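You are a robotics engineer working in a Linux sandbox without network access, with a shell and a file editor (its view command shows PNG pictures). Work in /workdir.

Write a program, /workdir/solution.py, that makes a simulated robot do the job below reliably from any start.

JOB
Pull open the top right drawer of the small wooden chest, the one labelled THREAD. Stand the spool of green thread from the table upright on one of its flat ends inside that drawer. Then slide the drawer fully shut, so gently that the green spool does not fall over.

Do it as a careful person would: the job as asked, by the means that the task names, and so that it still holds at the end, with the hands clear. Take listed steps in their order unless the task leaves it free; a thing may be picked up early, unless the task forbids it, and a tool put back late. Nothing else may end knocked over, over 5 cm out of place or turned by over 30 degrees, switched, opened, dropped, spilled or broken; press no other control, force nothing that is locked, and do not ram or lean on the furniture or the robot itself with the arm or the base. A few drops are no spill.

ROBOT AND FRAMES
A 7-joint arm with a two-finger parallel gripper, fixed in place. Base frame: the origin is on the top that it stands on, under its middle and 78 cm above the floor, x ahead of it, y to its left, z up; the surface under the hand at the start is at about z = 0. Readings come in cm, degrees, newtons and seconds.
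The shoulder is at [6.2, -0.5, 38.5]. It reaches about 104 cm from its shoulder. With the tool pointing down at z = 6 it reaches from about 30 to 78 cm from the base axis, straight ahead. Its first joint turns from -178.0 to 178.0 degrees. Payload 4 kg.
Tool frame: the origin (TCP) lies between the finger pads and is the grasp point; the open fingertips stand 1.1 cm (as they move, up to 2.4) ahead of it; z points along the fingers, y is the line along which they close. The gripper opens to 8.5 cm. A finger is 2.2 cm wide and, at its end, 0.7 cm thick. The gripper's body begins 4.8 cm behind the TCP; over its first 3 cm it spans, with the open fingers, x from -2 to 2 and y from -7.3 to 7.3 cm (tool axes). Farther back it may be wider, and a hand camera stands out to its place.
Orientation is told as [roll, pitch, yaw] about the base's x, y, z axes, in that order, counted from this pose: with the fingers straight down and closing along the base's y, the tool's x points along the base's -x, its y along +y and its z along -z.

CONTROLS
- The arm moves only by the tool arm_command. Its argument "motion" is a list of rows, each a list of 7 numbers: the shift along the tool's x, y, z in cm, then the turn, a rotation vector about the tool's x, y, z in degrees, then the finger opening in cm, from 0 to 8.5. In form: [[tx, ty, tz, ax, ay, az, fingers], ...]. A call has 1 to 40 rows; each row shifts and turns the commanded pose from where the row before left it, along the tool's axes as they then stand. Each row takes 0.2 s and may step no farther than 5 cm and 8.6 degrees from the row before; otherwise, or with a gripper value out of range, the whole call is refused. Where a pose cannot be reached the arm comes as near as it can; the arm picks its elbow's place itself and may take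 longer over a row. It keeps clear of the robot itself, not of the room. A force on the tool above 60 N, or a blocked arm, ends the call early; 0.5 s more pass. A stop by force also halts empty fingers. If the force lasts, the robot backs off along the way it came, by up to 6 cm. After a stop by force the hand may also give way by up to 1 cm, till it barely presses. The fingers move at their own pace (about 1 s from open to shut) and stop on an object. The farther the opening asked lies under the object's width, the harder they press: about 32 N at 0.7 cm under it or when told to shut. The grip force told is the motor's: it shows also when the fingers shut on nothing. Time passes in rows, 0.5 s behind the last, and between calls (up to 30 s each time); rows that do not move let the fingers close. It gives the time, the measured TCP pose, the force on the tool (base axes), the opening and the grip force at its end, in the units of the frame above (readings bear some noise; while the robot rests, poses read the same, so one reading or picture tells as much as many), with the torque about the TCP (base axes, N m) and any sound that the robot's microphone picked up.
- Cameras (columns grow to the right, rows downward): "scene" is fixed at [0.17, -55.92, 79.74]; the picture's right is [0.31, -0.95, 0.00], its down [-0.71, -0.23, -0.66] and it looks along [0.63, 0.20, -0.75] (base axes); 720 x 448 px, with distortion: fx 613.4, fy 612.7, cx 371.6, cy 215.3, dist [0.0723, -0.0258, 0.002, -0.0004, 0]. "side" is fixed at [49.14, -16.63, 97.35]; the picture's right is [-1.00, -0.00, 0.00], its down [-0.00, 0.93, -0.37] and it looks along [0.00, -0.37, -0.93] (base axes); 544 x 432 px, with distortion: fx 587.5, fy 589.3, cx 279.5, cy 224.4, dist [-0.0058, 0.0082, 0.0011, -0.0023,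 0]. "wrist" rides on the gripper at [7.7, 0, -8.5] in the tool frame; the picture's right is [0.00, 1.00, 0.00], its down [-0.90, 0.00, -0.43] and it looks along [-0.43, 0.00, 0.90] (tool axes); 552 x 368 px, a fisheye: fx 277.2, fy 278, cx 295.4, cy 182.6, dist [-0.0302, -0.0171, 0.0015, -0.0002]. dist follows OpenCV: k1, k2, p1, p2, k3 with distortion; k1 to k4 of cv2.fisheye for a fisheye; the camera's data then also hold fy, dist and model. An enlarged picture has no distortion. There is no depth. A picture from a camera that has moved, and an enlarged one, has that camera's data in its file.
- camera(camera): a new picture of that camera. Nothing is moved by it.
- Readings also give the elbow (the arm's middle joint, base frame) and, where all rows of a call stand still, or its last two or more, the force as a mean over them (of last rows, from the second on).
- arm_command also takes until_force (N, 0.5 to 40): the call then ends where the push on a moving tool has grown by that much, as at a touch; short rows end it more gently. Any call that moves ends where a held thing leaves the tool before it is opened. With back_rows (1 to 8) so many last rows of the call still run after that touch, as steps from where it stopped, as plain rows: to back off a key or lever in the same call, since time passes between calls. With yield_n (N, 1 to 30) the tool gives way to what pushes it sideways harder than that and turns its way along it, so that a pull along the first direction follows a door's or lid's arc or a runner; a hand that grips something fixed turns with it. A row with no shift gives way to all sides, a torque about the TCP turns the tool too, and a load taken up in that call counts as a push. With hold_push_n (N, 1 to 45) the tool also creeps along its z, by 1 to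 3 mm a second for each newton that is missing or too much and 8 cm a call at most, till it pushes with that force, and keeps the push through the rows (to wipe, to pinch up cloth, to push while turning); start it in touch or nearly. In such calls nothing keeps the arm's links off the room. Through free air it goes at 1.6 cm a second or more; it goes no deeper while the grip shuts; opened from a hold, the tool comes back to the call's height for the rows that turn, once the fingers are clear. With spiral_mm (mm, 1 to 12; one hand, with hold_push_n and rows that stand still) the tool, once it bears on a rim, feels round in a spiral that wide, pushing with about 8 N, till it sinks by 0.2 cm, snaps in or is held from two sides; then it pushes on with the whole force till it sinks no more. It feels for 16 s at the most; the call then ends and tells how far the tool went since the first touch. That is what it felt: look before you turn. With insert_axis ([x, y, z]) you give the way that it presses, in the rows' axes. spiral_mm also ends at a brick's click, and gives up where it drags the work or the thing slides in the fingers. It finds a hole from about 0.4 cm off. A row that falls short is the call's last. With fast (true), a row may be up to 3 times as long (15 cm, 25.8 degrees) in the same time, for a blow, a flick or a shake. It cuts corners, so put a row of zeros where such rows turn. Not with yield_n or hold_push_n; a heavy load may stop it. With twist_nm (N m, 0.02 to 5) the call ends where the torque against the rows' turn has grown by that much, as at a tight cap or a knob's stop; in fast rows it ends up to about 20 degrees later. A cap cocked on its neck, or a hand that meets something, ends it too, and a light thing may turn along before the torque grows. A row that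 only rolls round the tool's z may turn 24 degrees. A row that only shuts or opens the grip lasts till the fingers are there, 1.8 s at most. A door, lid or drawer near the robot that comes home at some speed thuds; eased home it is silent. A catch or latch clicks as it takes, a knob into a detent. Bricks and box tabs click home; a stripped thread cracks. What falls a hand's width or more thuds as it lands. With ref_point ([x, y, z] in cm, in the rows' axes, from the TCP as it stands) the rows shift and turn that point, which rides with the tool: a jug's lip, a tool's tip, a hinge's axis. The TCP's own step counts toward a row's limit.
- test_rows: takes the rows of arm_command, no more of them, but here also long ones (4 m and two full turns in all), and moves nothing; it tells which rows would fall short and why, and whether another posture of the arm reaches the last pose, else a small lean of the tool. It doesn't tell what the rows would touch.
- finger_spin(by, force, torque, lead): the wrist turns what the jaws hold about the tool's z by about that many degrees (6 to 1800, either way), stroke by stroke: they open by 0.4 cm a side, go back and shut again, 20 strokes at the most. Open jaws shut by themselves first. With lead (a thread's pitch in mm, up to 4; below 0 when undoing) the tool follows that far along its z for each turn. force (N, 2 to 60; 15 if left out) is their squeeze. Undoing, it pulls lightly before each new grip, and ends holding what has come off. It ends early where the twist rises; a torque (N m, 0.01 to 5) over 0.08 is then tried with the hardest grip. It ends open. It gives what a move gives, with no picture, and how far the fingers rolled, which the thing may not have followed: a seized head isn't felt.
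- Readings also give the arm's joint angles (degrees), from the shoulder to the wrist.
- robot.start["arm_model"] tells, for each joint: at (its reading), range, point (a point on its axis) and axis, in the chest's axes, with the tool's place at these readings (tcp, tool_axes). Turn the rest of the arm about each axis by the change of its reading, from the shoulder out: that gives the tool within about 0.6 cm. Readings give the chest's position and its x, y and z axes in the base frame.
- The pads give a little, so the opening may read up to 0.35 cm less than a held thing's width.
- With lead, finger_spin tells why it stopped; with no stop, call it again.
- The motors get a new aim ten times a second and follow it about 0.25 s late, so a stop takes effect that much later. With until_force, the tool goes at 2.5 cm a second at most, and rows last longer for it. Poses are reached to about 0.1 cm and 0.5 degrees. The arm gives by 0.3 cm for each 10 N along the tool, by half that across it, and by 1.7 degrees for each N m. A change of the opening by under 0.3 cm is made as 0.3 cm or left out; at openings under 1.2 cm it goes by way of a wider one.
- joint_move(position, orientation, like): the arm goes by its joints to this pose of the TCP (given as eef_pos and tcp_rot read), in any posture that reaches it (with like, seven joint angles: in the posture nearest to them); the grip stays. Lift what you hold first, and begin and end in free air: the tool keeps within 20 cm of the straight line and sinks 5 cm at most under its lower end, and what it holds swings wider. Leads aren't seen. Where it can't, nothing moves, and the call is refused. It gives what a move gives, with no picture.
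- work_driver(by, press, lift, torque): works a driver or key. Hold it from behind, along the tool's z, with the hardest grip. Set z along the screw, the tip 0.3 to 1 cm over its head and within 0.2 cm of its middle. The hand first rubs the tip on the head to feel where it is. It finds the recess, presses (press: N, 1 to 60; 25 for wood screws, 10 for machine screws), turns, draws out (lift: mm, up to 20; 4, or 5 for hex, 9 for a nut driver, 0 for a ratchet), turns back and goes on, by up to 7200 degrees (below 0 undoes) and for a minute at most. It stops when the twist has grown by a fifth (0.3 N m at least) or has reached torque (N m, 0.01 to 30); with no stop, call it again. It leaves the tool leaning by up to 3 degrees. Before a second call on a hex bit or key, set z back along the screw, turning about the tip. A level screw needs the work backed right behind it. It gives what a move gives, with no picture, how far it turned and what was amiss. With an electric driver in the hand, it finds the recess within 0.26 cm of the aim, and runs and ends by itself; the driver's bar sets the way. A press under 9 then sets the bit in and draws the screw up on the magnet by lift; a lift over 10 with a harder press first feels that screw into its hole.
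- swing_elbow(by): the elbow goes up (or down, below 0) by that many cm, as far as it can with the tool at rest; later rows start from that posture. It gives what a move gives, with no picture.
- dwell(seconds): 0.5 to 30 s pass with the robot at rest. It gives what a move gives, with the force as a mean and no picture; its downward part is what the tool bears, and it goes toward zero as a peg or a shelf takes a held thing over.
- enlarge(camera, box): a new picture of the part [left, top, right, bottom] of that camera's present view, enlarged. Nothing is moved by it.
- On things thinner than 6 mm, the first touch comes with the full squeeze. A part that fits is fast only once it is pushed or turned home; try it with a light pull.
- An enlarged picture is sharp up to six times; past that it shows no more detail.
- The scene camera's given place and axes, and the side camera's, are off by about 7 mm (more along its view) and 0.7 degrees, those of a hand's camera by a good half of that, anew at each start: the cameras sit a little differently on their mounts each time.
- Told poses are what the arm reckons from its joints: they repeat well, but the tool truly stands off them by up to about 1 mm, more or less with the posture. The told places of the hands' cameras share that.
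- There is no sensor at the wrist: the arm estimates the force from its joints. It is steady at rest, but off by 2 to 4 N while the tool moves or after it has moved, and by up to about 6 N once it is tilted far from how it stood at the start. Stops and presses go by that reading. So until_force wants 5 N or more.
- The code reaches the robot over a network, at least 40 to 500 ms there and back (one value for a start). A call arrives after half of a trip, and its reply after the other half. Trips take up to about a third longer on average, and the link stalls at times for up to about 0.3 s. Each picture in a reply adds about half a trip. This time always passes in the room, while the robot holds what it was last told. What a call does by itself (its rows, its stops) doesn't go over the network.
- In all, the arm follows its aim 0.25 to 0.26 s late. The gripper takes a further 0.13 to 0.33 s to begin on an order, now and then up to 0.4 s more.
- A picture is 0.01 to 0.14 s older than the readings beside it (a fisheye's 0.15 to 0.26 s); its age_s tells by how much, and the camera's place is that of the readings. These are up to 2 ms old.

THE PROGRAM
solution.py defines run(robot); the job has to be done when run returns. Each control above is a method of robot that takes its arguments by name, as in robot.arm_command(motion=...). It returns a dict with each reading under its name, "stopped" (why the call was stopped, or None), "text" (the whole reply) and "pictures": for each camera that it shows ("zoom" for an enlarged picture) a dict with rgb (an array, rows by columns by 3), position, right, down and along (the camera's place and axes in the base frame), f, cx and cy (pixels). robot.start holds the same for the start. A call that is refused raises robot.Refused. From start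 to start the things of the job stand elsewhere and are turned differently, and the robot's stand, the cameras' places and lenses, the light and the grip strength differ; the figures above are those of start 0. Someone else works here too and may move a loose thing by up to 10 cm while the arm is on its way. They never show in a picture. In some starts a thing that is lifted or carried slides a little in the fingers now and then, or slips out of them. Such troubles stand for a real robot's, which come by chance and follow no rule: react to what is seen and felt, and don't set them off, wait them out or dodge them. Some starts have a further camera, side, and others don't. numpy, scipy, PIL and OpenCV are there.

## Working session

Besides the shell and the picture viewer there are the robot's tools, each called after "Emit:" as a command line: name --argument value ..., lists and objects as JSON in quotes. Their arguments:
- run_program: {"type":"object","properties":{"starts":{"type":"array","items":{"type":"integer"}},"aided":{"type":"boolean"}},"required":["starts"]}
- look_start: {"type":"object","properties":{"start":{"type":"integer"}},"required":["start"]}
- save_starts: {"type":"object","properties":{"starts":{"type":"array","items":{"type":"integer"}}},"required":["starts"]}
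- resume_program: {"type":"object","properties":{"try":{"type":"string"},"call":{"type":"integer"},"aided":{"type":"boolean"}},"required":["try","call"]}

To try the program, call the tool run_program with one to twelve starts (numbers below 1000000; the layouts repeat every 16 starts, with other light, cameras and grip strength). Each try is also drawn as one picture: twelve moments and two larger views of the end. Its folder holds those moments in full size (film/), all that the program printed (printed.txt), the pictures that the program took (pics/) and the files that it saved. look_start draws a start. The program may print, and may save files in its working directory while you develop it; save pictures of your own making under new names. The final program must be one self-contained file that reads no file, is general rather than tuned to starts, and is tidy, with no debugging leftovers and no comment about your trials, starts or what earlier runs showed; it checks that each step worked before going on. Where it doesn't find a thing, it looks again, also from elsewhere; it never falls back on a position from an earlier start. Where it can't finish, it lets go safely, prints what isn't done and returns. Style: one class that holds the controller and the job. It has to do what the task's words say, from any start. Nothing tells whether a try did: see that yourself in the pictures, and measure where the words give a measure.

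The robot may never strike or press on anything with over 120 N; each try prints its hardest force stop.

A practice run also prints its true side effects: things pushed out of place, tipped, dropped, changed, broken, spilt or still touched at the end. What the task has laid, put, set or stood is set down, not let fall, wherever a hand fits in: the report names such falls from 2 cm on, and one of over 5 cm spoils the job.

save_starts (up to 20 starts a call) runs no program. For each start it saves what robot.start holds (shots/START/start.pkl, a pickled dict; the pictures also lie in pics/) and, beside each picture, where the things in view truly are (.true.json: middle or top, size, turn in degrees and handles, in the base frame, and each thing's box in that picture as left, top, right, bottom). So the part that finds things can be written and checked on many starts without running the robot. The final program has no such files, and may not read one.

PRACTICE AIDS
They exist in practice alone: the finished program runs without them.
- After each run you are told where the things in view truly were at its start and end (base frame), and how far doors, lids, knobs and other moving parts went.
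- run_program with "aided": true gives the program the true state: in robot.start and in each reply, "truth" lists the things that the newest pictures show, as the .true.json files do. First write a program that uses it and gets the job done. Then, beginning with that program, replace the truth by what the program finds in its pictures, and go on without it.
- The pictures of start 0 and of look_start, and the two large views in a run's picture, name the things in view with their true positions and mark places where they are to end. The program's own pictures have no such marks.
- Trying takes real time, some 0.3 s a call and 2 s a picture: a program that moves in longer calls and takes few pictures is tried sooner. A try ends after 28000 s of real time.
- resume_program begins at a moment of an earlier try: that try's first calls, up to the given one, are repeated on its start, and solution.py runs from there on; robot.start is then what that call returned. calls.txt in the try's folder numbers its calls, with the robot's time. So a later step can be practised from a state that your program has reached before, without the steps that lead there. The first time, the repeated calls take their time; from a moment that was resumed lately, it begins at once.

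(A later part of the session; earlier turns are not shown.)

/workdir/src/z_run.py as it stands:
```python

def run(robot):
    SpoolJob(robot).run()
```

Emit:
run_program --starts '[18,19,21,22,23,24]'

```text
start 18: the program ran to its end; ended at 213 s after 103 calls; force stops 0; side effects: none; picture: runs/008_start18/film.png
truly, at the start (base frame, cm): thread drawer middle [-4.9, -79.4, 9.1], slid to 0.0 (shut 0.0, open 10.5); thread spool middle [12.5, -77.9, 2.2], turned -172.0 degrees; left clip middle [-13.4, -28.0, 4.2], turned to 62.0 degrees (shut 0.0, open 95.0); green dandelion panel middle [-6.3, -46.1, 0.7], its own corners [[0.3, -44.3, 0.7], [-5.5, -39.3, 0.7], [-12.9, -47.9, 0.7], [-7.1, -52.9, 0.7]], 100% lying open; black birthday card middle [-21.9, -39.0, 0.6], its own corners [[-17.2, -36.7, 0.6], [-25.1, -34.8, 0.6], [-26.7, -41.2, 0.6], [-18.7, -43.1, 0.6]], 100% lying open; flower mug sticker middle [-5.2, -43.2, 0.8], turned 135.0 degrees; floral paper panel middle [-6.1, -46.1, 0.7], its own corners [[2.0, -44.0, 0.6], [-5.9, -37.8, 0.6], [-14.2, -48.3, 0.7], [-6.3, -54.4, 0.7]], 100% lying open; white card layer middle [-7.8, -52.9, 0.6], its own corners [[0.4, -49.5, 0.7], [-9.0, -44.1, 0.6], [-15.9, -56.3, 0.6], [-6.6, -61.6, 0.6]], 100% lying open; champagne powder tub middle [-18.2, -26.2, 2.7], turned 158.0 degrees; right clip middle [-23.1, -24.2, 3.6], turned to 96.0 degrees (shut 0.0, open 95.0); puffball stamp middle [3.5, -43.5, 0.8], turned 135.0 degrees; big dandelion stamp middle [6.4, -38.7, 0.8], turned 135.0 degrees; second dandelion stamp middle [7.7, -40.1, 0.8], turned 135.0 degrees; buttons tub left clip middle [-41.0, -43.8, 4.1], turned to -0.0 degrees (shut 0.0, open 95.0); clear stamp sheet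 middle [7.7, -44.2, 0.6], turned 159.0 degrees; white tape roll middle [-32.9, -56.9, 0.7], turned 135.0 degrees
truly, at the end (base frame, cm): thread drawer middle [-4.9, -79.4, 9.1], slid to -0.0 (shut 0.0, open 10.5); thread spool middle [-4.1, -78.8, 9.9], turned 151.0 degrees; clips drawer middle [4.2, -88.4, 9.1], slid to 0.0 (shut 0.0, open 10.5); glue stick middle [16.3, -68.6, 4.9], turned 135.0 degrees; spare drawer middle [-4.9, -79.4, 2.5], slid to 0.0 (shut 0.0, open 10.5); ink blending tool middle [11.7, -63.3, 3.4], turned 135.0 degrees; tags drawer middle [4.2, -88.4, 2.5], slid to 0.0 (shut 0.0, open 10.5); pen pot middle [-19.8, -71.4, 4.9], turned 135.0 degrees; sage ink lid middle [15.2, -53.4, 1.3], turned 140.0 degrees; white card layer middle [-7.8, -52.9, 0.6], its own corners [[0.4, -49.5, 0.7], [-9.0, -44.1, 0.6], [-15.9, -56.3, 0.6], [-6.6, -61.6, 0.6]], 100% lying open; buttons drawer middle [13.2, -97.5, 9.1], slid to 0.0 (shut 0.0, open 10.5); coral ink lid middle [23.3, -61.5, 1.3], turned 131.0 degrees; sage ink pad middle [15.2, -53.4, 0.8], turned 140.0 degrees; coral ink pad middle [23.3, -61.5, 0.8], turned 131.0 degrees; large ivory card sheet middle [21.0, -87.2, 0.0], its own corners [[33.6, -89.9, 0.0], [18.3, -74.6, 0.0], [8.4, -84.5, 0.0], [23.7, -99.8, 0.0]], 100% lying open; wish stamp middle [8.9, -47.8, 0.8], turned 135.0 degrees
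truly, parts that move: thread drawer slides from 0 (shut) to 105 (open) mm: 0 at the start, 0 to 101 on the way, -0 at the end; left clip turns from 0 (shut) to 95 (open) degrees: 62 at the start, 62 to 62 on the way, 62 at the end; right clip turns from 0 (shut) to 95 (open) degrees: 96 at the start, 96 to 96 on the way, 96 at the end; buttons tub left clip turns from 0 (shut) to 95 (open) degrees: -0 at the start, -0 to -0 on the way, -0 at the end; clips drawer slides from 0 (shut) to 105 (open) mm: 0 at the start, 0 to 0 on the way, 0 at the end; tags drawer slides from 0 (shut) to 105 (open) mm: 0 at the start, 0 to 0 on the way, 0 at the end; buttons drawer slides from 0 (shut) to 105 (open) mm: 0 at the start, 0 to 0 on the way, 0 at the end; spare drawer slides from 0 (shut) to 105 (open) mm: 0 at the start, 0 to 0 on the way, 0 at the end
The green spool stands in the THREAD drawer, and the drawer is shut.

start 19: the program ran to its end; ended at 251 s after 108 calls; force stops 0; side effects: none; picture: runs/008_start19/film.png
truly, at the start (base frame, cm): thread drawer middle [-4.9, -86.5, 9.1], slid to 0.0 (shut 0.0, open 10.5); thread spool middle [1.4, -73.5, 2.2], turned 144.0 degrees; thank you stamp middle [12.0, -47.3, 0.8], turned 135.0 degrees; blank black card middle [22.6, -53.0, 0.0], its own corners [[27.9, -53.3, 0.0], [21.8, -47.8, 0.0], [17.4, -52.7, 0.0], [23.5, -58.2, 0.0]], 100% lying open; love stamp middle [11.3, -49.2, 0.8], turned 135.0 degrees; dandelion seed stamp middle [6.2, -44.2, 0.8], turned 135.0 degrees; hello stamp middle [10.8, -51.6, 0.8], turned 135.0 degrees; big dandelion stamp middle [6.4, -45.8, 0.8], turned 135.0 degrees; second dandelion stamp middle [7.7, -47.2, 0.8], turned 135.0 degrees; thread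 spool middle [43.8, -55.2, 2.2], turned 135.0 degrees; clear stamp sheet middle [7.7, -51.3, 0.6], turned 159.0 degrees; wish stamp middle [8.9, -54.9, 0.8], turned 135.0 degrees; blank cream card middle [30.8, -61.2, 0.0], its own corners [[36.2, -62.4, 0.0], [30.3, -55.6, 0.0], [25.3, -59.9, 0.0], [31.2, -66.7, 0.0]], 100% lying open; puffball stamp middle [3.5, -50.5, 0.8], turned 135.0 degrees; sage ink lid middle [15.2, -60.5, 1.3], turned 140.0 degrees; sage ink pad middle [15.2, -60.5, 0.8], turned 140.0 degrees
truly, at the end (base frame, cm): thread drawer middle [-4.9, -86.5, 9.1], slid to 0.0 (shut 0.0, open 10.5); thread spool middle [-4.1, -85.8, 9.9], turned 116.0 degrees; glue stick middle [16.3, -75.7, 4.9], turned 135.0 degrees; clips drawer middle [4.2, -95.5, 9.1], slid to 0.0 (shut 0.0, open 10.5); ink blending tool middle [11.7, -70.4, 3.4], turned 135.0 degrees; spare drawer middle [-4.9, -86.5, 2.5], slid to 0.0 (shut 0.0, open 10.5); tags drawer middle [4.2, -95.5, 2.5], slid to 0.0 (shut 0.0, open 10.5); spare gift tag middle [1.1, -95.0, 1.1], its own corners [[1.4, -91.4, 1.1], [-3.5, -96.3, 1.1], [-0.3, -99.6, 1.1], [4.7, -94.6, 1.1]], 100% lying open; sage ink lid middle [15.2, -60.5, 1.3], turned 140.0 degrees; spare gift tag middle [4.7, -98.6, 1.1], its own corners [[5.1, -95.0, 1.1], [0.1, -100.0, 1.1], [3.4, -103.2, 1.1], [8.3, -98.3, 1.1]], 100% lying open; pen pot middle [-19.8, -78.5, 4.9], turned 135.0 degrees; coral ink lid middle [23.3, -68.6, 1.3], turned 131.0 degrees; sage ink pad middle [15.2, -60.5, 0.8], turned 140.0 degrees; white card layer middle [-7.8, -59.9, 0.6], its own corners [[0.4, -56.5, 0.7], [-9.0, -51.2, 0.6], [-15.9, -63.4, 0.6], [-6.6, -68.7, 0.6]], 100% lying open; coral ink pad middle [23.3, -68.6, 0.8],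 turned 131.0 degrees; buttons drawer middle [13.2, -104.6, 9.1], slid to 0.0 (shut 0.0, open 10.5)
truly, parts that move: thread drawer slides from 0 (shut) to 105 (open) mm: 0 at the start, 0 to 98.5 on the way, 0 at the end; left clip turns from 0 (shut) to 95 (open) degrees: 62 at the start, 62 to 62 on the way, 62 at the end; spare drawer slides from 0 (shut) to 105 (open) mm: 0 at the start, 0 to 0 on the way, 0 at the end; clips drawer slides from 0 (shut) to 105 (open) mm: 0 at the start, 0 to 0 on the way, 0 at the end; tags drawer slides from 0 (shut) to 105 (open) mm: 0 at the start, 0 to 0 on the way, 0 at the end; peg jaw turns from 0 (shut) to 9 (open) degrees: -0 at the start, -0 to -0 on the way, -0 at the end; peg jaw turns from 0 (shut) to 9 (open) degrees: -0 at the start, -0 to -0 on the way, -0 at the end; peg jaw turns from 0 (shut) to 9 (open) degrees: -0 at the start, -0 to -0 on the way, -0 at the end
The green spool stands in the THREAD drawer, and the drawer is shut.

start 21: the program ran to its end; ended at 347 s after 169 calls; force stops 0; side effects: none; picture: runs/008_start21/film.png
truly, at the start (base frame, cm): thread drawer middle [-4.9, -79.4, 9.1], slid to 0.0 (shut 0.0, open 10.5); thread spool middle [13.4, -75.4, 2.2], turned 118.0 degrees; left clip middle [-13.4, -28.0, 4.2], turned to 62.0 degrees (shut 0.0, open 95.0); black birthday card middle [-21.9, -39.0, 0.6], its own corners [[-17.2, -36.7, 0.6], [-25.1, -34.8, 0.6], [-26.7, -41.2, 0.6], [-18.7, -43.1, 0.6]], 100% lying open; green dandelion panel middle [-6.3, -46.1, 0.7], its own corners [[0.3, -44.3, 0.7], [-5.5, -39.3, 0.7], [-12.9, -47.9, 0.7], [-7.1, -52.9, 0.7]], 100% lying open; flower mug sticker middle [-5.2, -43.2, 0.8], turned 135.0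 degrees; floral paper panel middle [-6.1, -46.1, 0.7], its own corners [[2.0, -44.0, 0.6], [-5.9, -37.8, 0.6], [-14.2, -48.3, 0.7], [-6.3, -54.4, 0.7]], 100% lying open; champagne powder tub middle [-18.2, -26.2, 2.7], turned 158.0 degrees; white card layer middle [-7.8, -52.9, 0.6], its own corners [[0.4, -49.5, 0.7], [-9.0, -44.1, 0.6], [-15.9, -56.3, 0.6], [-6.6, -61.6, 0.6]], 100% lying open; right clip middle [-23.1, -24.2, 3.6], turned to 96.0 degrees (shut 0.0, open 95.0); puffball stamp middle [3.5, -43.5, 0.8], turned 135.0 degrees; buttons tub left clip middle [-41.0, -43.8, 4.1], turned to -0.0 degrees (shut 0.0, open 95.0); small word stamp middle [4.3, -41.8, 0.8], turned 135.0 degrees; white tape roll middle [-32.9, -56.9, 0.7], turned 135.0 degrees; big dandelion stamp middle [6.4, -38.7, 0.8], turned 135.0 degrees; pink tape roll middle [-26.5, -63.3, 0.7], turned 135.0 degrees
truly, at the end (base frame, cm): thread drawer middle [-4.9, -79.4, 9.1], slid to 0.0 (shut 0.0, open 10.5); thread spool middle [-4.2, -78.8, 9.9], turned 170.0 degrees; clips drawer middle [4.2, -88.4, 9.1], slid to 0.0 (shut 0.0, open 10.5); glue stick middle [16.3, -68.6, 4.9], turned 135.0 degrees; spare drawer middle [-4.9, -79.4, 2.5], slid to 0.0 (shut 0.0, open 10.5); ink blending tool middle [11.7, -63.3, 3.4], turned 135.0 degrees; tags drawer middle [4.2, -88.4, 2.5], slid to 0.0 (shut 0.0, open 10.5); spare gift tag middle [1.1, -87.9, 1.1], its own corners [[1.4, -84.3, 1.1], [-3.5, -89.2, 1.1], [-0.3, -92.5, 1.1], [4.7, -87.5, 1.1]], 100% lying open; pen pot middle [-19.8, -71.4, 4.9], turned 135.0 degrees; spare gift tag middle [4.7, -91.6, 1.1], its own corners [[5.1, -88.0, 1.1], [0.1, -92.9, 1.1], [3.4, -96.2, 1.1], [8.3, -91.2, 1.1]], 100% lying open; button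 middle [9.8, -96.7, 7.9], turned -25.0 degrees; sage ink lid middle [15.2, -53.4, 1.3], turned 140.0 degrees; white card layer middle [-7.8, -52.9, 0.6], its own corners [[0.4, -49.5, 0.7], [-9.0, -44.1, 0.6], [-15.9, -56.3, 0.6], [-6.6, -61.6, 0.6]], 100% lying open; buttons drawer middle [13.2, -97.5, 9.1], slid to 0.0 (shut 0.0, open 10.5); coral ink lid middle [23.3, -61.5, 1.3], turned 131.0 degrees; sage ink pad middle [15.2, -53.4, 0.8], turned 140.0 degrees
truly, parts that move: thread drawer slides from 0 (shut) to 105 (open) mm: 0 at the start, 0 to 98.9 on the way, 0 at the end; left clip turns from 0 (shut) to 95 (open) degrees: 62 at the start, 62 to 62 on the way, 62 at the end; right clip turns from 0 (shut) to 95 (open) degrees: 96 at the start, 96 to 96 on the way, 96 at the end; buttons tub left clip turns from 0 (shut) to 95 (open) degrees: -0 at the start, -0 to -0 on the way, -0 at the end; clips drawer slides from 0 (shut) to 105 (open) mm: 0 at the start, 0 to 0 on the way, 0 at the end; tags drawer slides from 0 (shut) to 105 (open) mm: 0 at the start, 0 to 0 on the way, 0 at the end; spare drawer slides from 0 (shut) to 105 (open) mm: 0 at the start, 0 to 0 on the way, 0 at the end; buttons drawer slides from 0 (shut) to 105 (open) mm: 0 at the start, 0 to 0 on the way, 0 at the end
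The green spool stands in the THREAD drawer, and the drawer is shut.

start 22: the program ran to its end; ended at 328 s after 164 calls; force stops 0; side effects: none; picture: runs/008_start22/film.png
truly, at the start (base frame, cm): thread drawer middle [-4.9, -79.4, 9.1], slid to 0.0 (shut 0.0, open 10.5); thread spool middle [1.7, -65.2, 2.2], turned -93.0 degrees; thread spool middle [43.8, -48.1, 2.2], turned 135.0 degrees; blank cream card middle [30.8, -54.1, 0.0], its own corners [[36.2, -55.3, 0.0], [30.3, -48.5, 0.0], [25.3, -52.9, 0.0], [31.2, -59.7, 0.0]], 100% lying open; blank black card middle [22.6, -46.0, 0.0], its own corners [[27.9, -46.3, 0.0], [21.8, -40.8, 0.0], [17.4, -45.7, 0.0], [23.5, -51.2, 0.0]], 100% lying open; kraft gift tag middle [39.2, -61.9, 0.0], its own corners [[42.9, -62.0, 0.0], [37.6, -57.4, 0.0], [34.6, -60.9, 0.0], [39.8, -65.4, 0.0]], 100% lying open; coral ink lid middle [23.3, -61.5, 1.3], turned 131.0 degrees; coral ink pad middle [23.3, -61.5, 0.8], turned 131.0 degrees; sage ink lid middle [15.2, -53.4, 1.3], turned 140.0 degrees; thank you stamp middle [12.0, -40.3, 0.8], turned 135.0 degrees; sage ink pad middle [15.2, -53.4, 0.8], turned 140.0 degrees; love stamp middle [11.3, -42.1, 0.8], turned 135.0 degrees; thanks wood stamp middle [32.2, -68.2, 1.3], turned 141.0 degrees; hello stamp middle [10.8, -44.5, 0.8], turned 135.0 degrees; white gift tag middle [47.0, -69.7, 0.0], its own corners [[50.6, -70.3, 0.0], [46.1, -65.0, 0.0], [42.6, -67.9, 0.0], [47.1, -73.3, 0.0]], 100% lying open; wish stamp middle [8.9, -47.8, 0.8], turned 135.0 degrees
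truly, at the end (base frame, cm): thread drawer middle [-4.9, -79.4, 9.1], slid to -0.0 (shut 0.0, open 10.5); thread spool middle [-4.3, -78.7, 9.9], turned -112.0 degrees; glue stick middle [16.3, -68.6, 4.9], turned 135.0 degrees; ink blending tool middle [11.7, -63.3, 3.4], turned 135.0 degrees; clips drawer middle [4.2, -88.4, 9.1], slid to 0.0 (shut 0.0, open 10.5); spare drawer middle [-4.9, -79.4, 2.5], slid to 0.0 (shut 0.0, open 10.5); tags drawer middle [4.2, -88.4, 2.5], slid to 0.0 (shut 0.0, open 10.5); sage ink lid middle [15.2, -53.4, 1.3], turned 140.0 degrees; coral ink lid middle [23.3, -61.5, 1.3], turned 131.0 degrees; sage ink pad middle [15.2, -53.4, 0.8], turned 140.0 degrees; coral ink pad middle [23.3, -61.5, 0.8], turned 131.0 degrees; white card layer middle [-7.8, -52.9, 0.6], its own corners [[0.4, -49.5, 0.7], [-9.0, -44.1, 0.6], [-15.9, -56.3, 0.6], [-6.6, -61.6, 0.6]], 100% lying open; pen pot middle [-19.8, -71.4, 4.9], turned 135.0 degrees; wish stamp middle [8.9, -47.8, 0.8], turned 135.0 degrees; buttons drawer middle [13.2, -97.5, 9.1], slid to 0.0 (shut 0.0, open 10.5); marker pen middle [27.2, -78.9, 0.9], turned 130.0 degrees
truly, parts that move: thread drawer slides from 0 (shut) to 105 (open) mm: 0 at the start, 0 to 100 on the way, -0 at the end; spare drawer slides from 0 (shut) to 105 (open) mm: 0 at the start, 0 to 0 on the way, 0 at the end; clips drawer slides from 0 (shut) to 105 (open) mm: 0 at the start, 0 to 0 on the way, 0 at the end; tags drawer slides from 0 (shut) to 105 (open) mm: 0 at the start, 0 to 0 on the way, 0 at the end; buttons drawer slides from 0 (shut) to 105 (open) mm: 0 at the start, 0 to 0 on the way, 0 at the end
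The green spool stands in the THREAD drawer, and the drawer is shut.

start 23: the program ran to its end; ended at 213 s after 106 calls; force stops 0; side effects: none; picture: runs/008_start23/film.png
truly, at the start (base frame, cm): thread drawer middle [-4.9, -86.5, 9.1], slid to 0.0 (shut 0.0, open 10.5); thread spool middle [-0.4, -71.1, 2.2], turned 11.0 degrees; left clip middle [-13.4, -35.1, 4.2], turned to 62.0 degrees (shut 0.0, open 95.0); champagne powder tub middle [-18.2, -33.2, 2.7], turned 158.0 degrees; right clip middle [-23.1, -31.3, 3.6], turned to 96.0 degrees (shut 0.0, open 95.0); black birthday card middle [-21.9, -46.0, 0.6], its own corners [[-17.2, -43.8, 0.6], [-25.1, -41.9, 0.6], [-26.7, -48.3, 0.6], [-18.7, -50.2, 0.6]], 100% lying open; flower mug sticker middle [-5.2, -50.3, 0.8], turned 135.0 degrees; green dandelion panel middle [-6.3, -53.2, 0.7], its own corners [[0.3, -51.3, 0.7], [-5.5, -46.3, 0.7], [-12.9, -55.0, 0.7], [-7.1, -60.0, 0.7]], 100% lying open; floral paper panel middle [-6.1, -53.2, 0.7], its own corners [[2.0, -51.0, 0.6], [-5.9, -44.8, 0.6], [-14.2, -55.3, 0.7], [-6.3, -61.5, 0.7]], 100% lying open; white card layer middle [-7.8, -59.9, 0.6], its own corners [[0.4, -56.5, 0.7], [-9.0, -51.2, 0.6], [-15.9, -63.4, 0.6], [-6.6, -68.7, 0.6]], 100% lying open; big dandelion stamp middle [6.4, -45.8, 0.8], turned 135.0 degrees; second dandelion stamp middle [7.7, -47.2, 0.8], turned 135.0 degrees; clear stamp sheet middle [7.7, -51.3, 0.6], turned 159.0 degrees; wish stamp middle [8.9, -54.9, 0.8], turned 135.0 degrees; champagne tub lid middle [-27.2, -20.3, 1.2], turned 151.0 degrees; buttons tub left clip middle [-41.0, -50.9, 4.1], turned to -0.0 degrees (shut 0.0, open 95.0)
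truly, at the end (base frame, cm): thread drawer middle [-4.9, -86.5, 9.1], slid to 0.0 (shut 0.0, open 10.5); thread spool middle [-2.1, -88.0, 9.9], turned -14.0 degrees; glue stick middle [16.3, -75.7, 4.9], turned 135.0 degrees; clips drawer middle [4.2, -95.5, 9.1], slid to 0.0 (shut 0.0, open 10.5); ink blending tool middle [11.7, -70.4, 3.4], turned 135.0 degrees; spare drawer middle [-4.9, -86.5, 2.5], slid to 0.0 (shut 0.0, open 10.5); tags drawer middle [4.2, -95.5, 2.5], slid to 0.0 (shut 0.0, open 10.5); spare gift tag middle [1.1, -95.0, 1.1], its own corners [[1.4, -91.4, 1.1], [-3.5, -96.3, 1.1], [-0.3, -99.6, 1.1], [4.7, -94.6, 1.1]], 100% lying open; sage ink lid middle [15.2, -60.5, 1.3], turned 140.0 degrees; spare gift tag middle [4.7, -98.6, 1.1], its own corners [[5.1, -95.0, 1.1], [0.1, -100.0, 1.1], [3.4, -103.2, 1.1], [8.3, -98.3, 1.1]], 100% lying open; pen pot middle [-19.8, -78.5, 4.9], turned 135.0 degrees; coral ink lid middle [23.3, -68.6, 1.3], turned 131.0 degrees; white card layer middle [-7.8, -59.9, 0.6], its own corners [[0.4, -56.5, 0.7], [-9.0, -51.2, 0.6], [-15.9, -63.4, 0.6], [-6.6, -68.7, 0.6]], 100% lying open; coral ink pad middle [23.3, -68.6, 0.8], turned 131.0 degrees; buttons drawer middle [13.3, -104.6, 9.1], slid to 0.0 (shut 0.0, open 10.5); wish stamp middle [8.9, -54.9, 0.8], turned 135.0 degrees
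truly, parts that move: thread drawer slides from 0 (shut) to 105 (open) mm: 0 at the start, 0 to 98 on the way, 0 at the end; left clip turns from 0 (shut) to 95 (open) degrees: 62 at the start, 62 to 62 on the way, 62 at the end; right clip turns from 0 (shut) to 95 (open) degrees: 96 at the start, 96 to 96 on the way, 96 at the end; buttons tub left clip turns from 0 (shut) to 95 (open) degrees: -0 at the start, -0 to -0 on the way, -0 at the end; spare drawer slides from 0 (shut) to 105 (open) mm: 0 at the start, 0 to 0 on the way, 0 at the end; clips drawer slides from 0 (shut) to 105 (open) mm: 0 at the start, 0 to 0 on the way, 0 at the end; tags drawer slides from 0 (shut) to 105 (open) mm: 0 at the start, 0 to 0 on the way, 0 at the end; buttons drawer slides from 0 (shut) to 105 (open) mm: 0 at the start, 0 to 0 on the way, 0 at the end
The green spool stands in the THREAD drawer, and the drawer is shut.

start 24: the program ran to its end; ended at 187 s after 103 calls; force stops 0; side effects: none; picture: runs/008_start24/film.png
truly, at the start (base frame, cm): thread drawer middle [52.7, -64.6, 9.1], slid to 0.0 (shut 0.0, open 10.5); thread spool middle [43.9, -48.6, 2.2], turned -13.0 degrees; sage ink lid middle [48.5, -32.0, 1.3], turned -175.0 degrees; sage ink pad middle [48.5, -32.0, 0.8], turned -175.0 degrees; hello stamp middle [39.1, -28.9, 0.8], turned 180.0 degrees; wish stamp middle [40.1, -32.6, 0.8], turned 180.0 degrees; love stamp middle [37.7, -26.8, 0.8], turned 180.0 degrees; blank black card middle [48.5, -21.5, 0.0], its own corners [[52.4, -18.0, 0.0], [44.2, -18.4, 0.0], [44.6, -25.0, 0.0], [52.8, -24.6, 0.0]], 100% lying open; thank you stamp middle [36.9, -25.0, 0.8], turned 180.0 degrees; ink blending tool middle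 [53.0, -41.5, 3.4], turned 180.0 degrees; clear stamp sheet middle [36.7, -30.8, 0.6], turned -156.0 degrees; glue stick middle [60.0, -42.0, 4.9], turned 180.0 degrees; coral ink lid middle [60.0, -32.0, 1.3], turned 176.0 degrees; second dandelion stamp middle [33.8, -28.0, 0.8], turned 180.0 degrees; coral ink pad middle [60.0, -32.0, 0.8], turned 176.0 degrees; big dandelion stamp middle [31.9, -27.9, 0.8], turned 180.0 degrees
truly, at the end (base frame, cm): thread drawer middle [52.7, -64.6, 9.1], slid to -0.0 (shut 0.0, open 10.5); thread spool middle [52.7, -63.7, 9.9], turned 4.0 degrees; glue stick middle [60.0, -42.0, 4.9], turned 180.0 degrees; ink blending tool middle [53.0, -41.5, 3.4], turned 180.0 degrees; clips drawer middle [65.5, -64.6, 9.1], slid to 0.0 (shut 0.0, open 10.5); spare drawer middle [52.7, -64.6, 2.5], slid to 0.0 (shut 0.0, open 10.5); tags drawer middle [65.5, -64.6, 2.5], slid to 0.0 (shut 0.0, open 10.5); sage ink lid middle [48.5, -32.0, 1.3], turned -175.0 degrees; coral ink lid middle [60.0, -32.0, 1.3], turned 176.0 degrees; sage ink pad middle [48.5, -32.0, 0.8], turned -175.0 degrees; coral ink pad middle [60.0, -32.0, 0.8], turned 176.0 degrees; pen pot middle [36.5, -69.5, 4.9], turned 180.0 degrees; white card layer middle [31.9, -47.9, 0.6], its own corners [[35.2, -39.7, 0.7], [24.8, -42.6, 0.6], [28.5, -56.1, 0.6], [38.9, -53.2, 0.6]], 100% lying open; wish stamp middle [40.1, -32.6, 0.8], turned 180.0 degrees; buttons drawer middle [78.3, -64.6, 9.1], slid to 0.0 (shut 0.0, open 10.5); marker pen middle [75.0, -41.6, 0.9], turned 175.0 degrees
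truly, parts that move: thread drawer slides from 0 (shut) to 105 (open) mm: 0 at the start, 0 to 96.6 on the way, -0 at the end; spare drawer slides from 0 (shut) to 105 (open) mm: 0 at the start, 0 to 0 on the way, 0 at the end; clips drawer slides from 0 (shut) to 105 (open) mm: 0 at the start, 0 to 0 on the way, 0 at the end; tags drawer slides from 0 (shut) to 105 (open) mm: 0 at the start, 0 to 0 on the way, 0 at the end; buttons drawer slides from 0 (shut) to 105 (open) mm: 0 at the start, 0 to 0 on the way, 0 at the end
The green spool stands in the THREAD drawer, and the drawer is shut.
```

```bash
cd /workdir && ls && ls src && wc -l src/*.py && cat build.sh
```

```text
ba.py
ba2.py
build.sh
cur.py
dev1.py
dev2.py
devhead.py
dv.py
dv2.py
empty.py
geo.py
lg.sh
mont.py
pics
runs
shots
solution.py
src
start0
summ.py
t_cl.py
t_coarse.py
t_map.py
t_plan.py
t_sp.py
view
a_head.py
b_motion.py
c_cam.py
d_chest.py
e_room.py
f_spool.py
g_plan.py
h_steps.py
z_run.py
   92 src/a_head.py
  145 src/b_motion.py
  104 src/c_cam.py
  155 src/d_chest.py
  176 src/e_room.py
  226 src/f_spool.py
  122 src/g_plan.py
  203 src/h_steps.py
    3 src/z_run.py
 1226 total
#!/bin/bash
# usage: build.sh tailfile
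cd /workdir; cat src/[a-y]_*.py ${1:-src/z_run.py} > ${2:-solution.py}
```

```bash
cd /workdir && cat src/a_head.py src/b_motion.py src/c_cam.py
```

```text
"""Open the THREAD drawer, stand the green spool in it and ease the drawer shut.

Lengths are in cm and angles in degrees. Once the chest is found, all work is
done in the chest's frame: the origin lies on the table under the middle of
the THREAD label, x runs along the front towards the other drawers, y points
out of the front and z is up.
"""
from collections import namedtuple
from itertools import combinations, product
from types import SimpleNamespace

import cv2
import numpy as np
from scipy.optimize import least_squares
from scipy.spatial.transform import Rotation

UP = np.array([0.0, 0.0, 1.0])
ALONG = np.array([1.0, 0.0, 0.0])
OUT = np.array([0.0, 1.0, 0.0])
FINGERS_DOWN = np.diag([-1.0, 1.0, -1.0])
HAND_CAMERA = np.array([7.7, 0.0, -8.5])

# Shape of the chest, with its drawers shut.
CHEST_LOW = np.array([-6.6, -15.3, 0.0])
CHEST_HIGH = np.array([32.2, -0.4, 13.8])
LABEL_HEIGHT = 12.07
LABELS = np.array([[12.8 * column, 0.0, LABEL_HEIGHT - 6.56 * row]
                   for column in range(3) for row in range(2)])
LABEL_SIZE = (5.0, 1.2)
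KNOB = np.array([0.0, 1.75, 9.7])
KNOB_WIDTH = 1.8
DRAWER_FLOOR = 7.7
DRAWER_INNER = 5.2
DRAWER_OPEN = 10.0

# Shape of a spool.
SPOOL_RADIUS = 1.4
SPOOL_HALF = 2.15
THREAD_RADIUS = 1.25
THREAD_HALF = 1.85
HOLE_RADIUS = 0.33

# Where to look for the spool: in front of the drawer first, then around it.
SEARCH_SPOTS = np.array([[0.0, 8.0, 3.0], [-18.0, 10.0, 3.0], [17.0, 12.0, 3.0],
                         [0.0, 27.0, 3.0], [-22.0, 26.0, 3.0], [20.0, 32.0, 3.0]])

# Gaps between the hand and other things: the least, a fair one, and all that is of use.
SNUG, FAIR, AMPLE = 0.3, 1.2, 2.0

# Leans of the hand on a standing spool: those that fit into the drawer, and all.
DRAWER_LEANS = (20, 12, 26)
ALL_LEANS = DRAWER_LEANS + (0, -15, -30, 40, 55)

TRAVEL_HEIGHT = 19.5
UNSEEN = -50.0
CROP_SCALE = 12
CROP_HALF = 56
CIRCLE = np.array([[np.cos(a), np.sin(a)] for a in np.radians(np.arange(0, 360, 15))])

Spool = namedtuple("Spool", "centre axis")
Option = namedtuple("Option", "cost place axes opening")
Plan = namedtuple("Plan", "route axes opening room")


class Failure(Exception):
    """A step that the job needs could not be done."""


class SpoolJob:
    """The arm's controller, the picture work and the steps of the job."""

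    def __init__(self, robot):
        self.robot = robot
        self.state = robot.start
        self.opening = 8.5
        self.origin = np.zeros(3)
        self.axes = np.eye(3)
        self.mount = np.zeros(6)
        self.slide = 0.0
        self.clutter = np.zeros((0, 3))
        self.contents = np.zeros((0, 3))
        self.bare = np.zeros((0, 3))
        self.held = None
        self.taken = None
        model = robot.start["arm_model"]
        joints = np.array(model["point"])
        chest_axes = np.array(robot.start["chest axes"])
        self.shoulder = robot.start["chest position"] + joints[1] @ chest_axes
        self.upper_arm = np.linalg.norm(joints[3] - joints[1])
        self.forearm = np.linalg.norm(joints[5] - joints[3])
        self.hand_length = np.linalg.norm(model["tcp"] - joints[5])

    # ------------------------------------------------------------ the arm

    def pose(self, state=None):
        """The tool's measured place and axes."""
        state = state or self.state
        turn = Rotation.from_euler("xyz", state["tcp_rot"], degrees=True)
        return ((state["eef_pos"] - self.origin) @ self.axes,
                self.axes.T @ turn.as_matrix() @ FINGERS_DOWN)

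    @staticmethod
    def attitude(heading, lean, roll=0.0):
        """Tool axes with the wrist leaning towards a heading, camera opposite."""
        turn = Rotation.from_euler("ZYZ", [heading, lean, -roll], degrees=True)
        return turn.as_matrix() @ FINGERS_DOWN

    @staticmethod
    def heading(axes):
        return np.degrees(np.arctan2(-axes[0, 1], axes[1, 1]))

    @staticmethod
    def wrap(angle):
        return (angle + 180.0) % 360.0 - 180.0

    def to_shoulder(self, point):
        return (self.shoulder - self.origin) @ self.axes - point

    def bearing(self, point):
        """The heading from a point to the robot."""
        way = self.to_shoulder(point)
        return np.degrees(np.arctan2(way[1], way[0]))

    def posture(self, place, axes):
        """The arm's stretch (1 when straight) and its three wrist angles, elbow up."""
        way = -self.to_shoulder(place - self.hand_length * axes[:, 2])
        span = np.linalg.norm(way)
        side = self.unit(np.cross(UP, way))
        cosine = (self.forearm ** 2 + span ** 2 - self.upper_arm ** 2) / (2 * self.forearm * span)
        forearm = Rotation.from_rotvec(side * np.arccos(np.clip(cosine, -1, 1))).apply(way / span)
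        hinge = np.cross(forearm, axes[:, 2])
        sines = [hinge @ np.cross(side, forearm), np.linalg.norm(hinge), hinge @ axes[:, 0]]
        angles = np.arctan2(sines, [hinge @ side, forearm @ axes[:, 2], -hinge @ axes[:, 1]])
        return span / (self.upper_arm + self.forearm), *np.degrees(angles)

    def reachable(self, place, axes):
        """Whether the joints stay well inside their ranges and the wrist stays bent."""
        stretch, roll, bend, twist = self.posture(place, axes)
        return (0.40 < stretch < 0.955 and abs(roll) < 125 and 19 < bend < 105 and abs(twist) < 155)

    def path(self, start, goal, step, twist=0.0):
        """Poses from start to goal that turn the way the last joint can."""
        (p0, r0), (p1, r1) = start, goal
        b0 = self.bearing(p0)
        b1 = b0 + self.wrap(self.bearing(p1) - b0)
        h0 = b0 + twist + self.wrap(self.heading(r0) - b0 - twist)
        h1 = b1 + self.wrap(self.heading(r1) - b1)
        q0, q1 = (Rotation.from_euler("z", -h, degrees=True) * Rotation.from_matrix(r)
                  for h, r in ((h0, r0), (h1, r1)))
        rest = (q0.inv() * q1).as_rotvec()
        angle = abs(h1 - h0) + np.degrees(np.linalg.norm(rest))
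        count = int(np.ceil(max(1, np.linalg.norm(p1 - p0) / step,
                                angle / min(7.5, 4.0 * step + 1.0))))
        return [(p0 + t * (p1 - p0),
                 (Rotation.from_euler("z", h0 + t * (h1 - h0), degrees=True)
                  * q0 * Rotation.from_rotvec(t * rest)).as_matrix())
                for t in np.arange(1, count + 1) / count]

    def move(self, place, axes=None, step=3.0, **options):
        """Go straight to a pose, by step cm a row; tells whether it got there."""
        here, turn = self.pose()
        place = np.asarray(place, float)
        goal = (place, turn if axes is None else axes)
        rows = []
        for p, r in self.path((here, turn), goal, step, self.state["joint angles"][6]):
            spin = Rotation.from_matrix(turn.T @ r).as_rotvec(degrees=True)
            rows.append([*((p - here) @ turn).tolist(), *spin.tolist(), self.opening])
            here, turn = p, r
        rows += [[0.0] * 6 + [self.opening]] * 2
        for first in range(0, len(rows), 40):
            self.state = self.robot.arm_command(motion=rows[first:first + 40], **options)
            if self.state["stopped"]:
                return False
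        return np.linalg.norm(self.pose()[0] - place) < 0.6

    def grip(self, opening, **options):
        """Set the fingers and return the width that they reach."""
        self.opening = float(opening)
        rows = [[0.0] * 6 + [self.opening]] * 3
        self.state = self.robot.arm_command(motion=rows, **options)
        return self.state["gripper_width"]

    def detour(self, goal):
        """A more upright pose to pass through, if the wrist would flip on the direct way."""
        def smooth(poses):
            postures = np.array([self.posture(*pose) for pose in poses])
            return ((postures[:, 0] < 0.98) & (np.abs(postures[:, 1]) < 150)
                    & (postures[:, 2] > 13)).all()

        start, twist = self.pose(), self.state["joint angles"][6]
        direct = self.path(start, goal, 3.0, twist)
        if smooth(direct):
            return None
        for lean, share in product((15, 0, -15), (0.5, 0.75, 0.25, 1.0, 0.0)):
            place, axes = direct[round(share * (len(direct) - 1))]
            via = (place, self.attitude(self.heading(axes), lean))
            if smooth(self.path(start, via, 3.0, twist) + self.path(via, goal, 3.0)):
                return via
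        return None

    def open_air(self, bearing):
        """A place well above the table, at half the arm's reach from the shoulder."""
        pivot = self.to_shoulder(np.zeros(3)) * [1, 1, 0]
        return pivot + 52.0 * self.attitude(bearing, 90)[:, 2] + 36.0 * UP

    def unflip(self):
        """Bring a flipped wrist back to its usual posture, in the open air."""
        bearing = self.bearing(np.zeros(3))
        self.move(self.open_air(bearing), self.attitude(bearing, 30))
        x, y, _ = self.state["eef_pos"]
        like = [float(np.degrees(np.arctan2(y, x))), 25.0, 0.0, 100.0, 0.0, 25.0, 0.0]
        try:
            self.state = self.robot.joint_move(position=list(self.state["eef_pos"]), like=like,
                                               orientation=list(self.state["tcp_rot"]))
        except self.robot.Refused:
            print("The wrist stays in its other posture.")

    def travel(self, place, axes):
        """Go to a pose by way of the free air above the things; tells whether it got there."""
        here = self.pose()[0]
        level = max(TRAVEL_HEIGHT, min(here[2], place[2]))
        if here[2] < level - 0.5:
            self.move([here[0], here[1], level], step=1.5)
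        if self.state["joint angles"][5] < -10 and not self.held:
            self.unflip()
        above = np.array([place[0], place[1], max(level, place[2])])
        bearing = self.bearing(self.pose()[0])
        swing = self.wrap(self.bearing(above) - bearing)
        if abs(swing) > 50:
            self.move(self.open_air(bearing + swing / 2), self.attitude(bearing + swing / 2, 10))
        if via := self.detour((above, axes)):
            self.move(*via)
        arrived = self.move(above, axes)
        if arrived and above[2] > place[2]:
            arrived = self.move(place, axes, step=1.5)
        return arrived

    # -------------------------------------------------------- the cameras

    def make_view(self, name, picture):
        """A picture with its camera's data, balanced so that white is grey."""
        rgb = picture["rgb"].astype(np.float32)
        logs = np.log(rgb + 8.0)
        tint = logs - logs[..., 1:2]
        pale = ((rgb.min(2) > 90) & (rgb.max(2) < 250)
                & (np.abs(tint[..., 0] - tint[..., 2]) < 0.24))
        if pale.sum() > 300:
            rgb *= np.exp(-np.median(tint[pale], axis=0))
        return SimpleNamespace(
            name=name, rgb=rgb, data=picture, state=self.state,
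            place=np.array(picture["position"], float),
            axes=np.array([picture["right"], picture["down"], picture["along"]], float))

    def look(self, name="wrist"):
        return self.make_view(name, self.robot.camera(camera=name)["pictures"][name])

    def eye(self, view):
        """The camera's place and its axes (rows), with the mount's error taken out."""
        place, axes = view.place, view.axes
        if view.name == "wrist":
            place = place + self.mount[:3] @ axes
            axes = Rotation.from_rotvec(self.mount[3:], degrees=True).as_matrix() @ axes
        return (place - self.origin) @ self.axes, axes @ self.axes

    def project(self, view, points):
        """Pixels of points; those that the lens does not see land off the picture."""
        place, axes = self.eye(view)
        x, y, z = np.moveaxis((points - place) @ axes.T, -1, 0)
        data = view.data
        k = np.append(data.get("dist", []), np.zeros(5))
        if data.get("model") == "fisheye":
            side = np.hypot(x, y) + 1e-9
            angle = np.arctan2(side, z)
            gain = angle * np.polyval([k[3], k[2], k[1], k[0], 1.0], angle ** 2) / side
            u, v, seen = x * gain, y * gain, angle < 1.05
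        else:
            x, y = x / np.maximum(z, 1e-3), y / np.maximum(z, 1e-3)
            r2 = x * x + y * y
            gain = np.polyval([k[4], k[1], k[0], 1.0], np.minimum(r2, 2.0))
            u = x * gain + 2 * k[2] * x * y + k[3] * (r2 + 2 * x * x)
            v = y * gain + 2 * k[3] * x * y + k[2] * (r2 + 2 * y * y)
            seen = r2 < 1.5
        pixels = np.stack([data["f"] * u + data["cx"],
                           data.get("fy", data["f"]) * v + data["cy"]], -1)
        return np.where(seen[..., None], pixels, UNSEEN)

    def rays(self, view, pixels):
        """Unit directions through pixels."""
        data = view.data
        matrix = np.array([[data["f"], 0, data["cx"]],
                           [0, data.get("fy", data["f"]), data["cy"]], [0, 0, 1.0]])
        lens = cv2.fisheye if data.get("model") == "fisheye" else cv2
        flat = lens.undistortPoints(np.array(pixels, float).reshape(-1, 1, 2), matrix,
                                    np.array(data.get("dist", np.zeros(4)), float))
        ways = np.insert(flat.reshape(-1, 2), 2, 1.0, axis=1) @ self.eye(view)[1]
        return ways / np.linalg.norm(ways, axis=1, keepdims=True)

    def at_height(self, view, pixels, height):
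        """Where the rays through pixels meet a level plane."""
        place, ways = self.eye(view)[0], self.rays(view, pixels)
        return place + ways * ((height - place[2]) / np.minimum(ways[:, 2], -1e-3))[:, None]

    def sample(self, view, image, grid):
        """An image's values at a grid of points, zero where it does not show them."""
        pixels = self.project(view, grid).astype(np.float32)
        return cv2.remap(image, pixels, None, cv2.INTER_LINEAR)

    @staticmethod
    def grid(centre, across, down, us, vs):
        return (np.asarray(centre, float) + us[None, :, None] * np.asarray(across)
                + vs[:, None, None] * np.asarray(down))

    @staticmethod
    def ramp(values, low, high):
        return np.clip((values - low) / (high - low), 0.0, 1.0).astype(np.float32)

    def view_pose(self, target, heading, elevation, distance):
        """A reachable pose that shows a target in the free part of the hand's picture."""
        options = sorted(product((0, 15, -15, 30, -30, 50, -50), (0, 10, -8, 20), (0, -5, 6)),
                         key=lambda o: abs(o[0]) + 1.5 * abs(o[1]) + 2 * abs(o[2]))
        for turn, rise, farther in options:
            back = -self.attitude(heading + turn, 90 - elevation - rise)[:, 2]
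            axes = self.attitude(heading + turn, 102 - elevation - rise)
            place = target + (distance + farther) * back - axes @ HAND_CAMERA
            if place[2] > TRAVEL_HEIGHT - 2 and self.reachable(place, axes):
                return place, axes
        return None

    def survey(self, target):
        """Pictures of a place from three sides; rolling the hand adds further angles."""
        self.opening = 8.5
        views = []
        for heading, elevation, distance, rolls in ((92, 50, 38, (0, -35, 15)),
                                                    (120, 58, 33, (0,)), (75, 66, 32, (0,))):
            pose = self.view_pose(target, heading, elevation, distance)
            for roll in rolls if pose else ():
                turn = Rotation.from_euler("z", roll, degrees=True).as_matrix()
                self.travel(pose[0], pose[1] @ turn)
                views.append(self.look())
        return views
```

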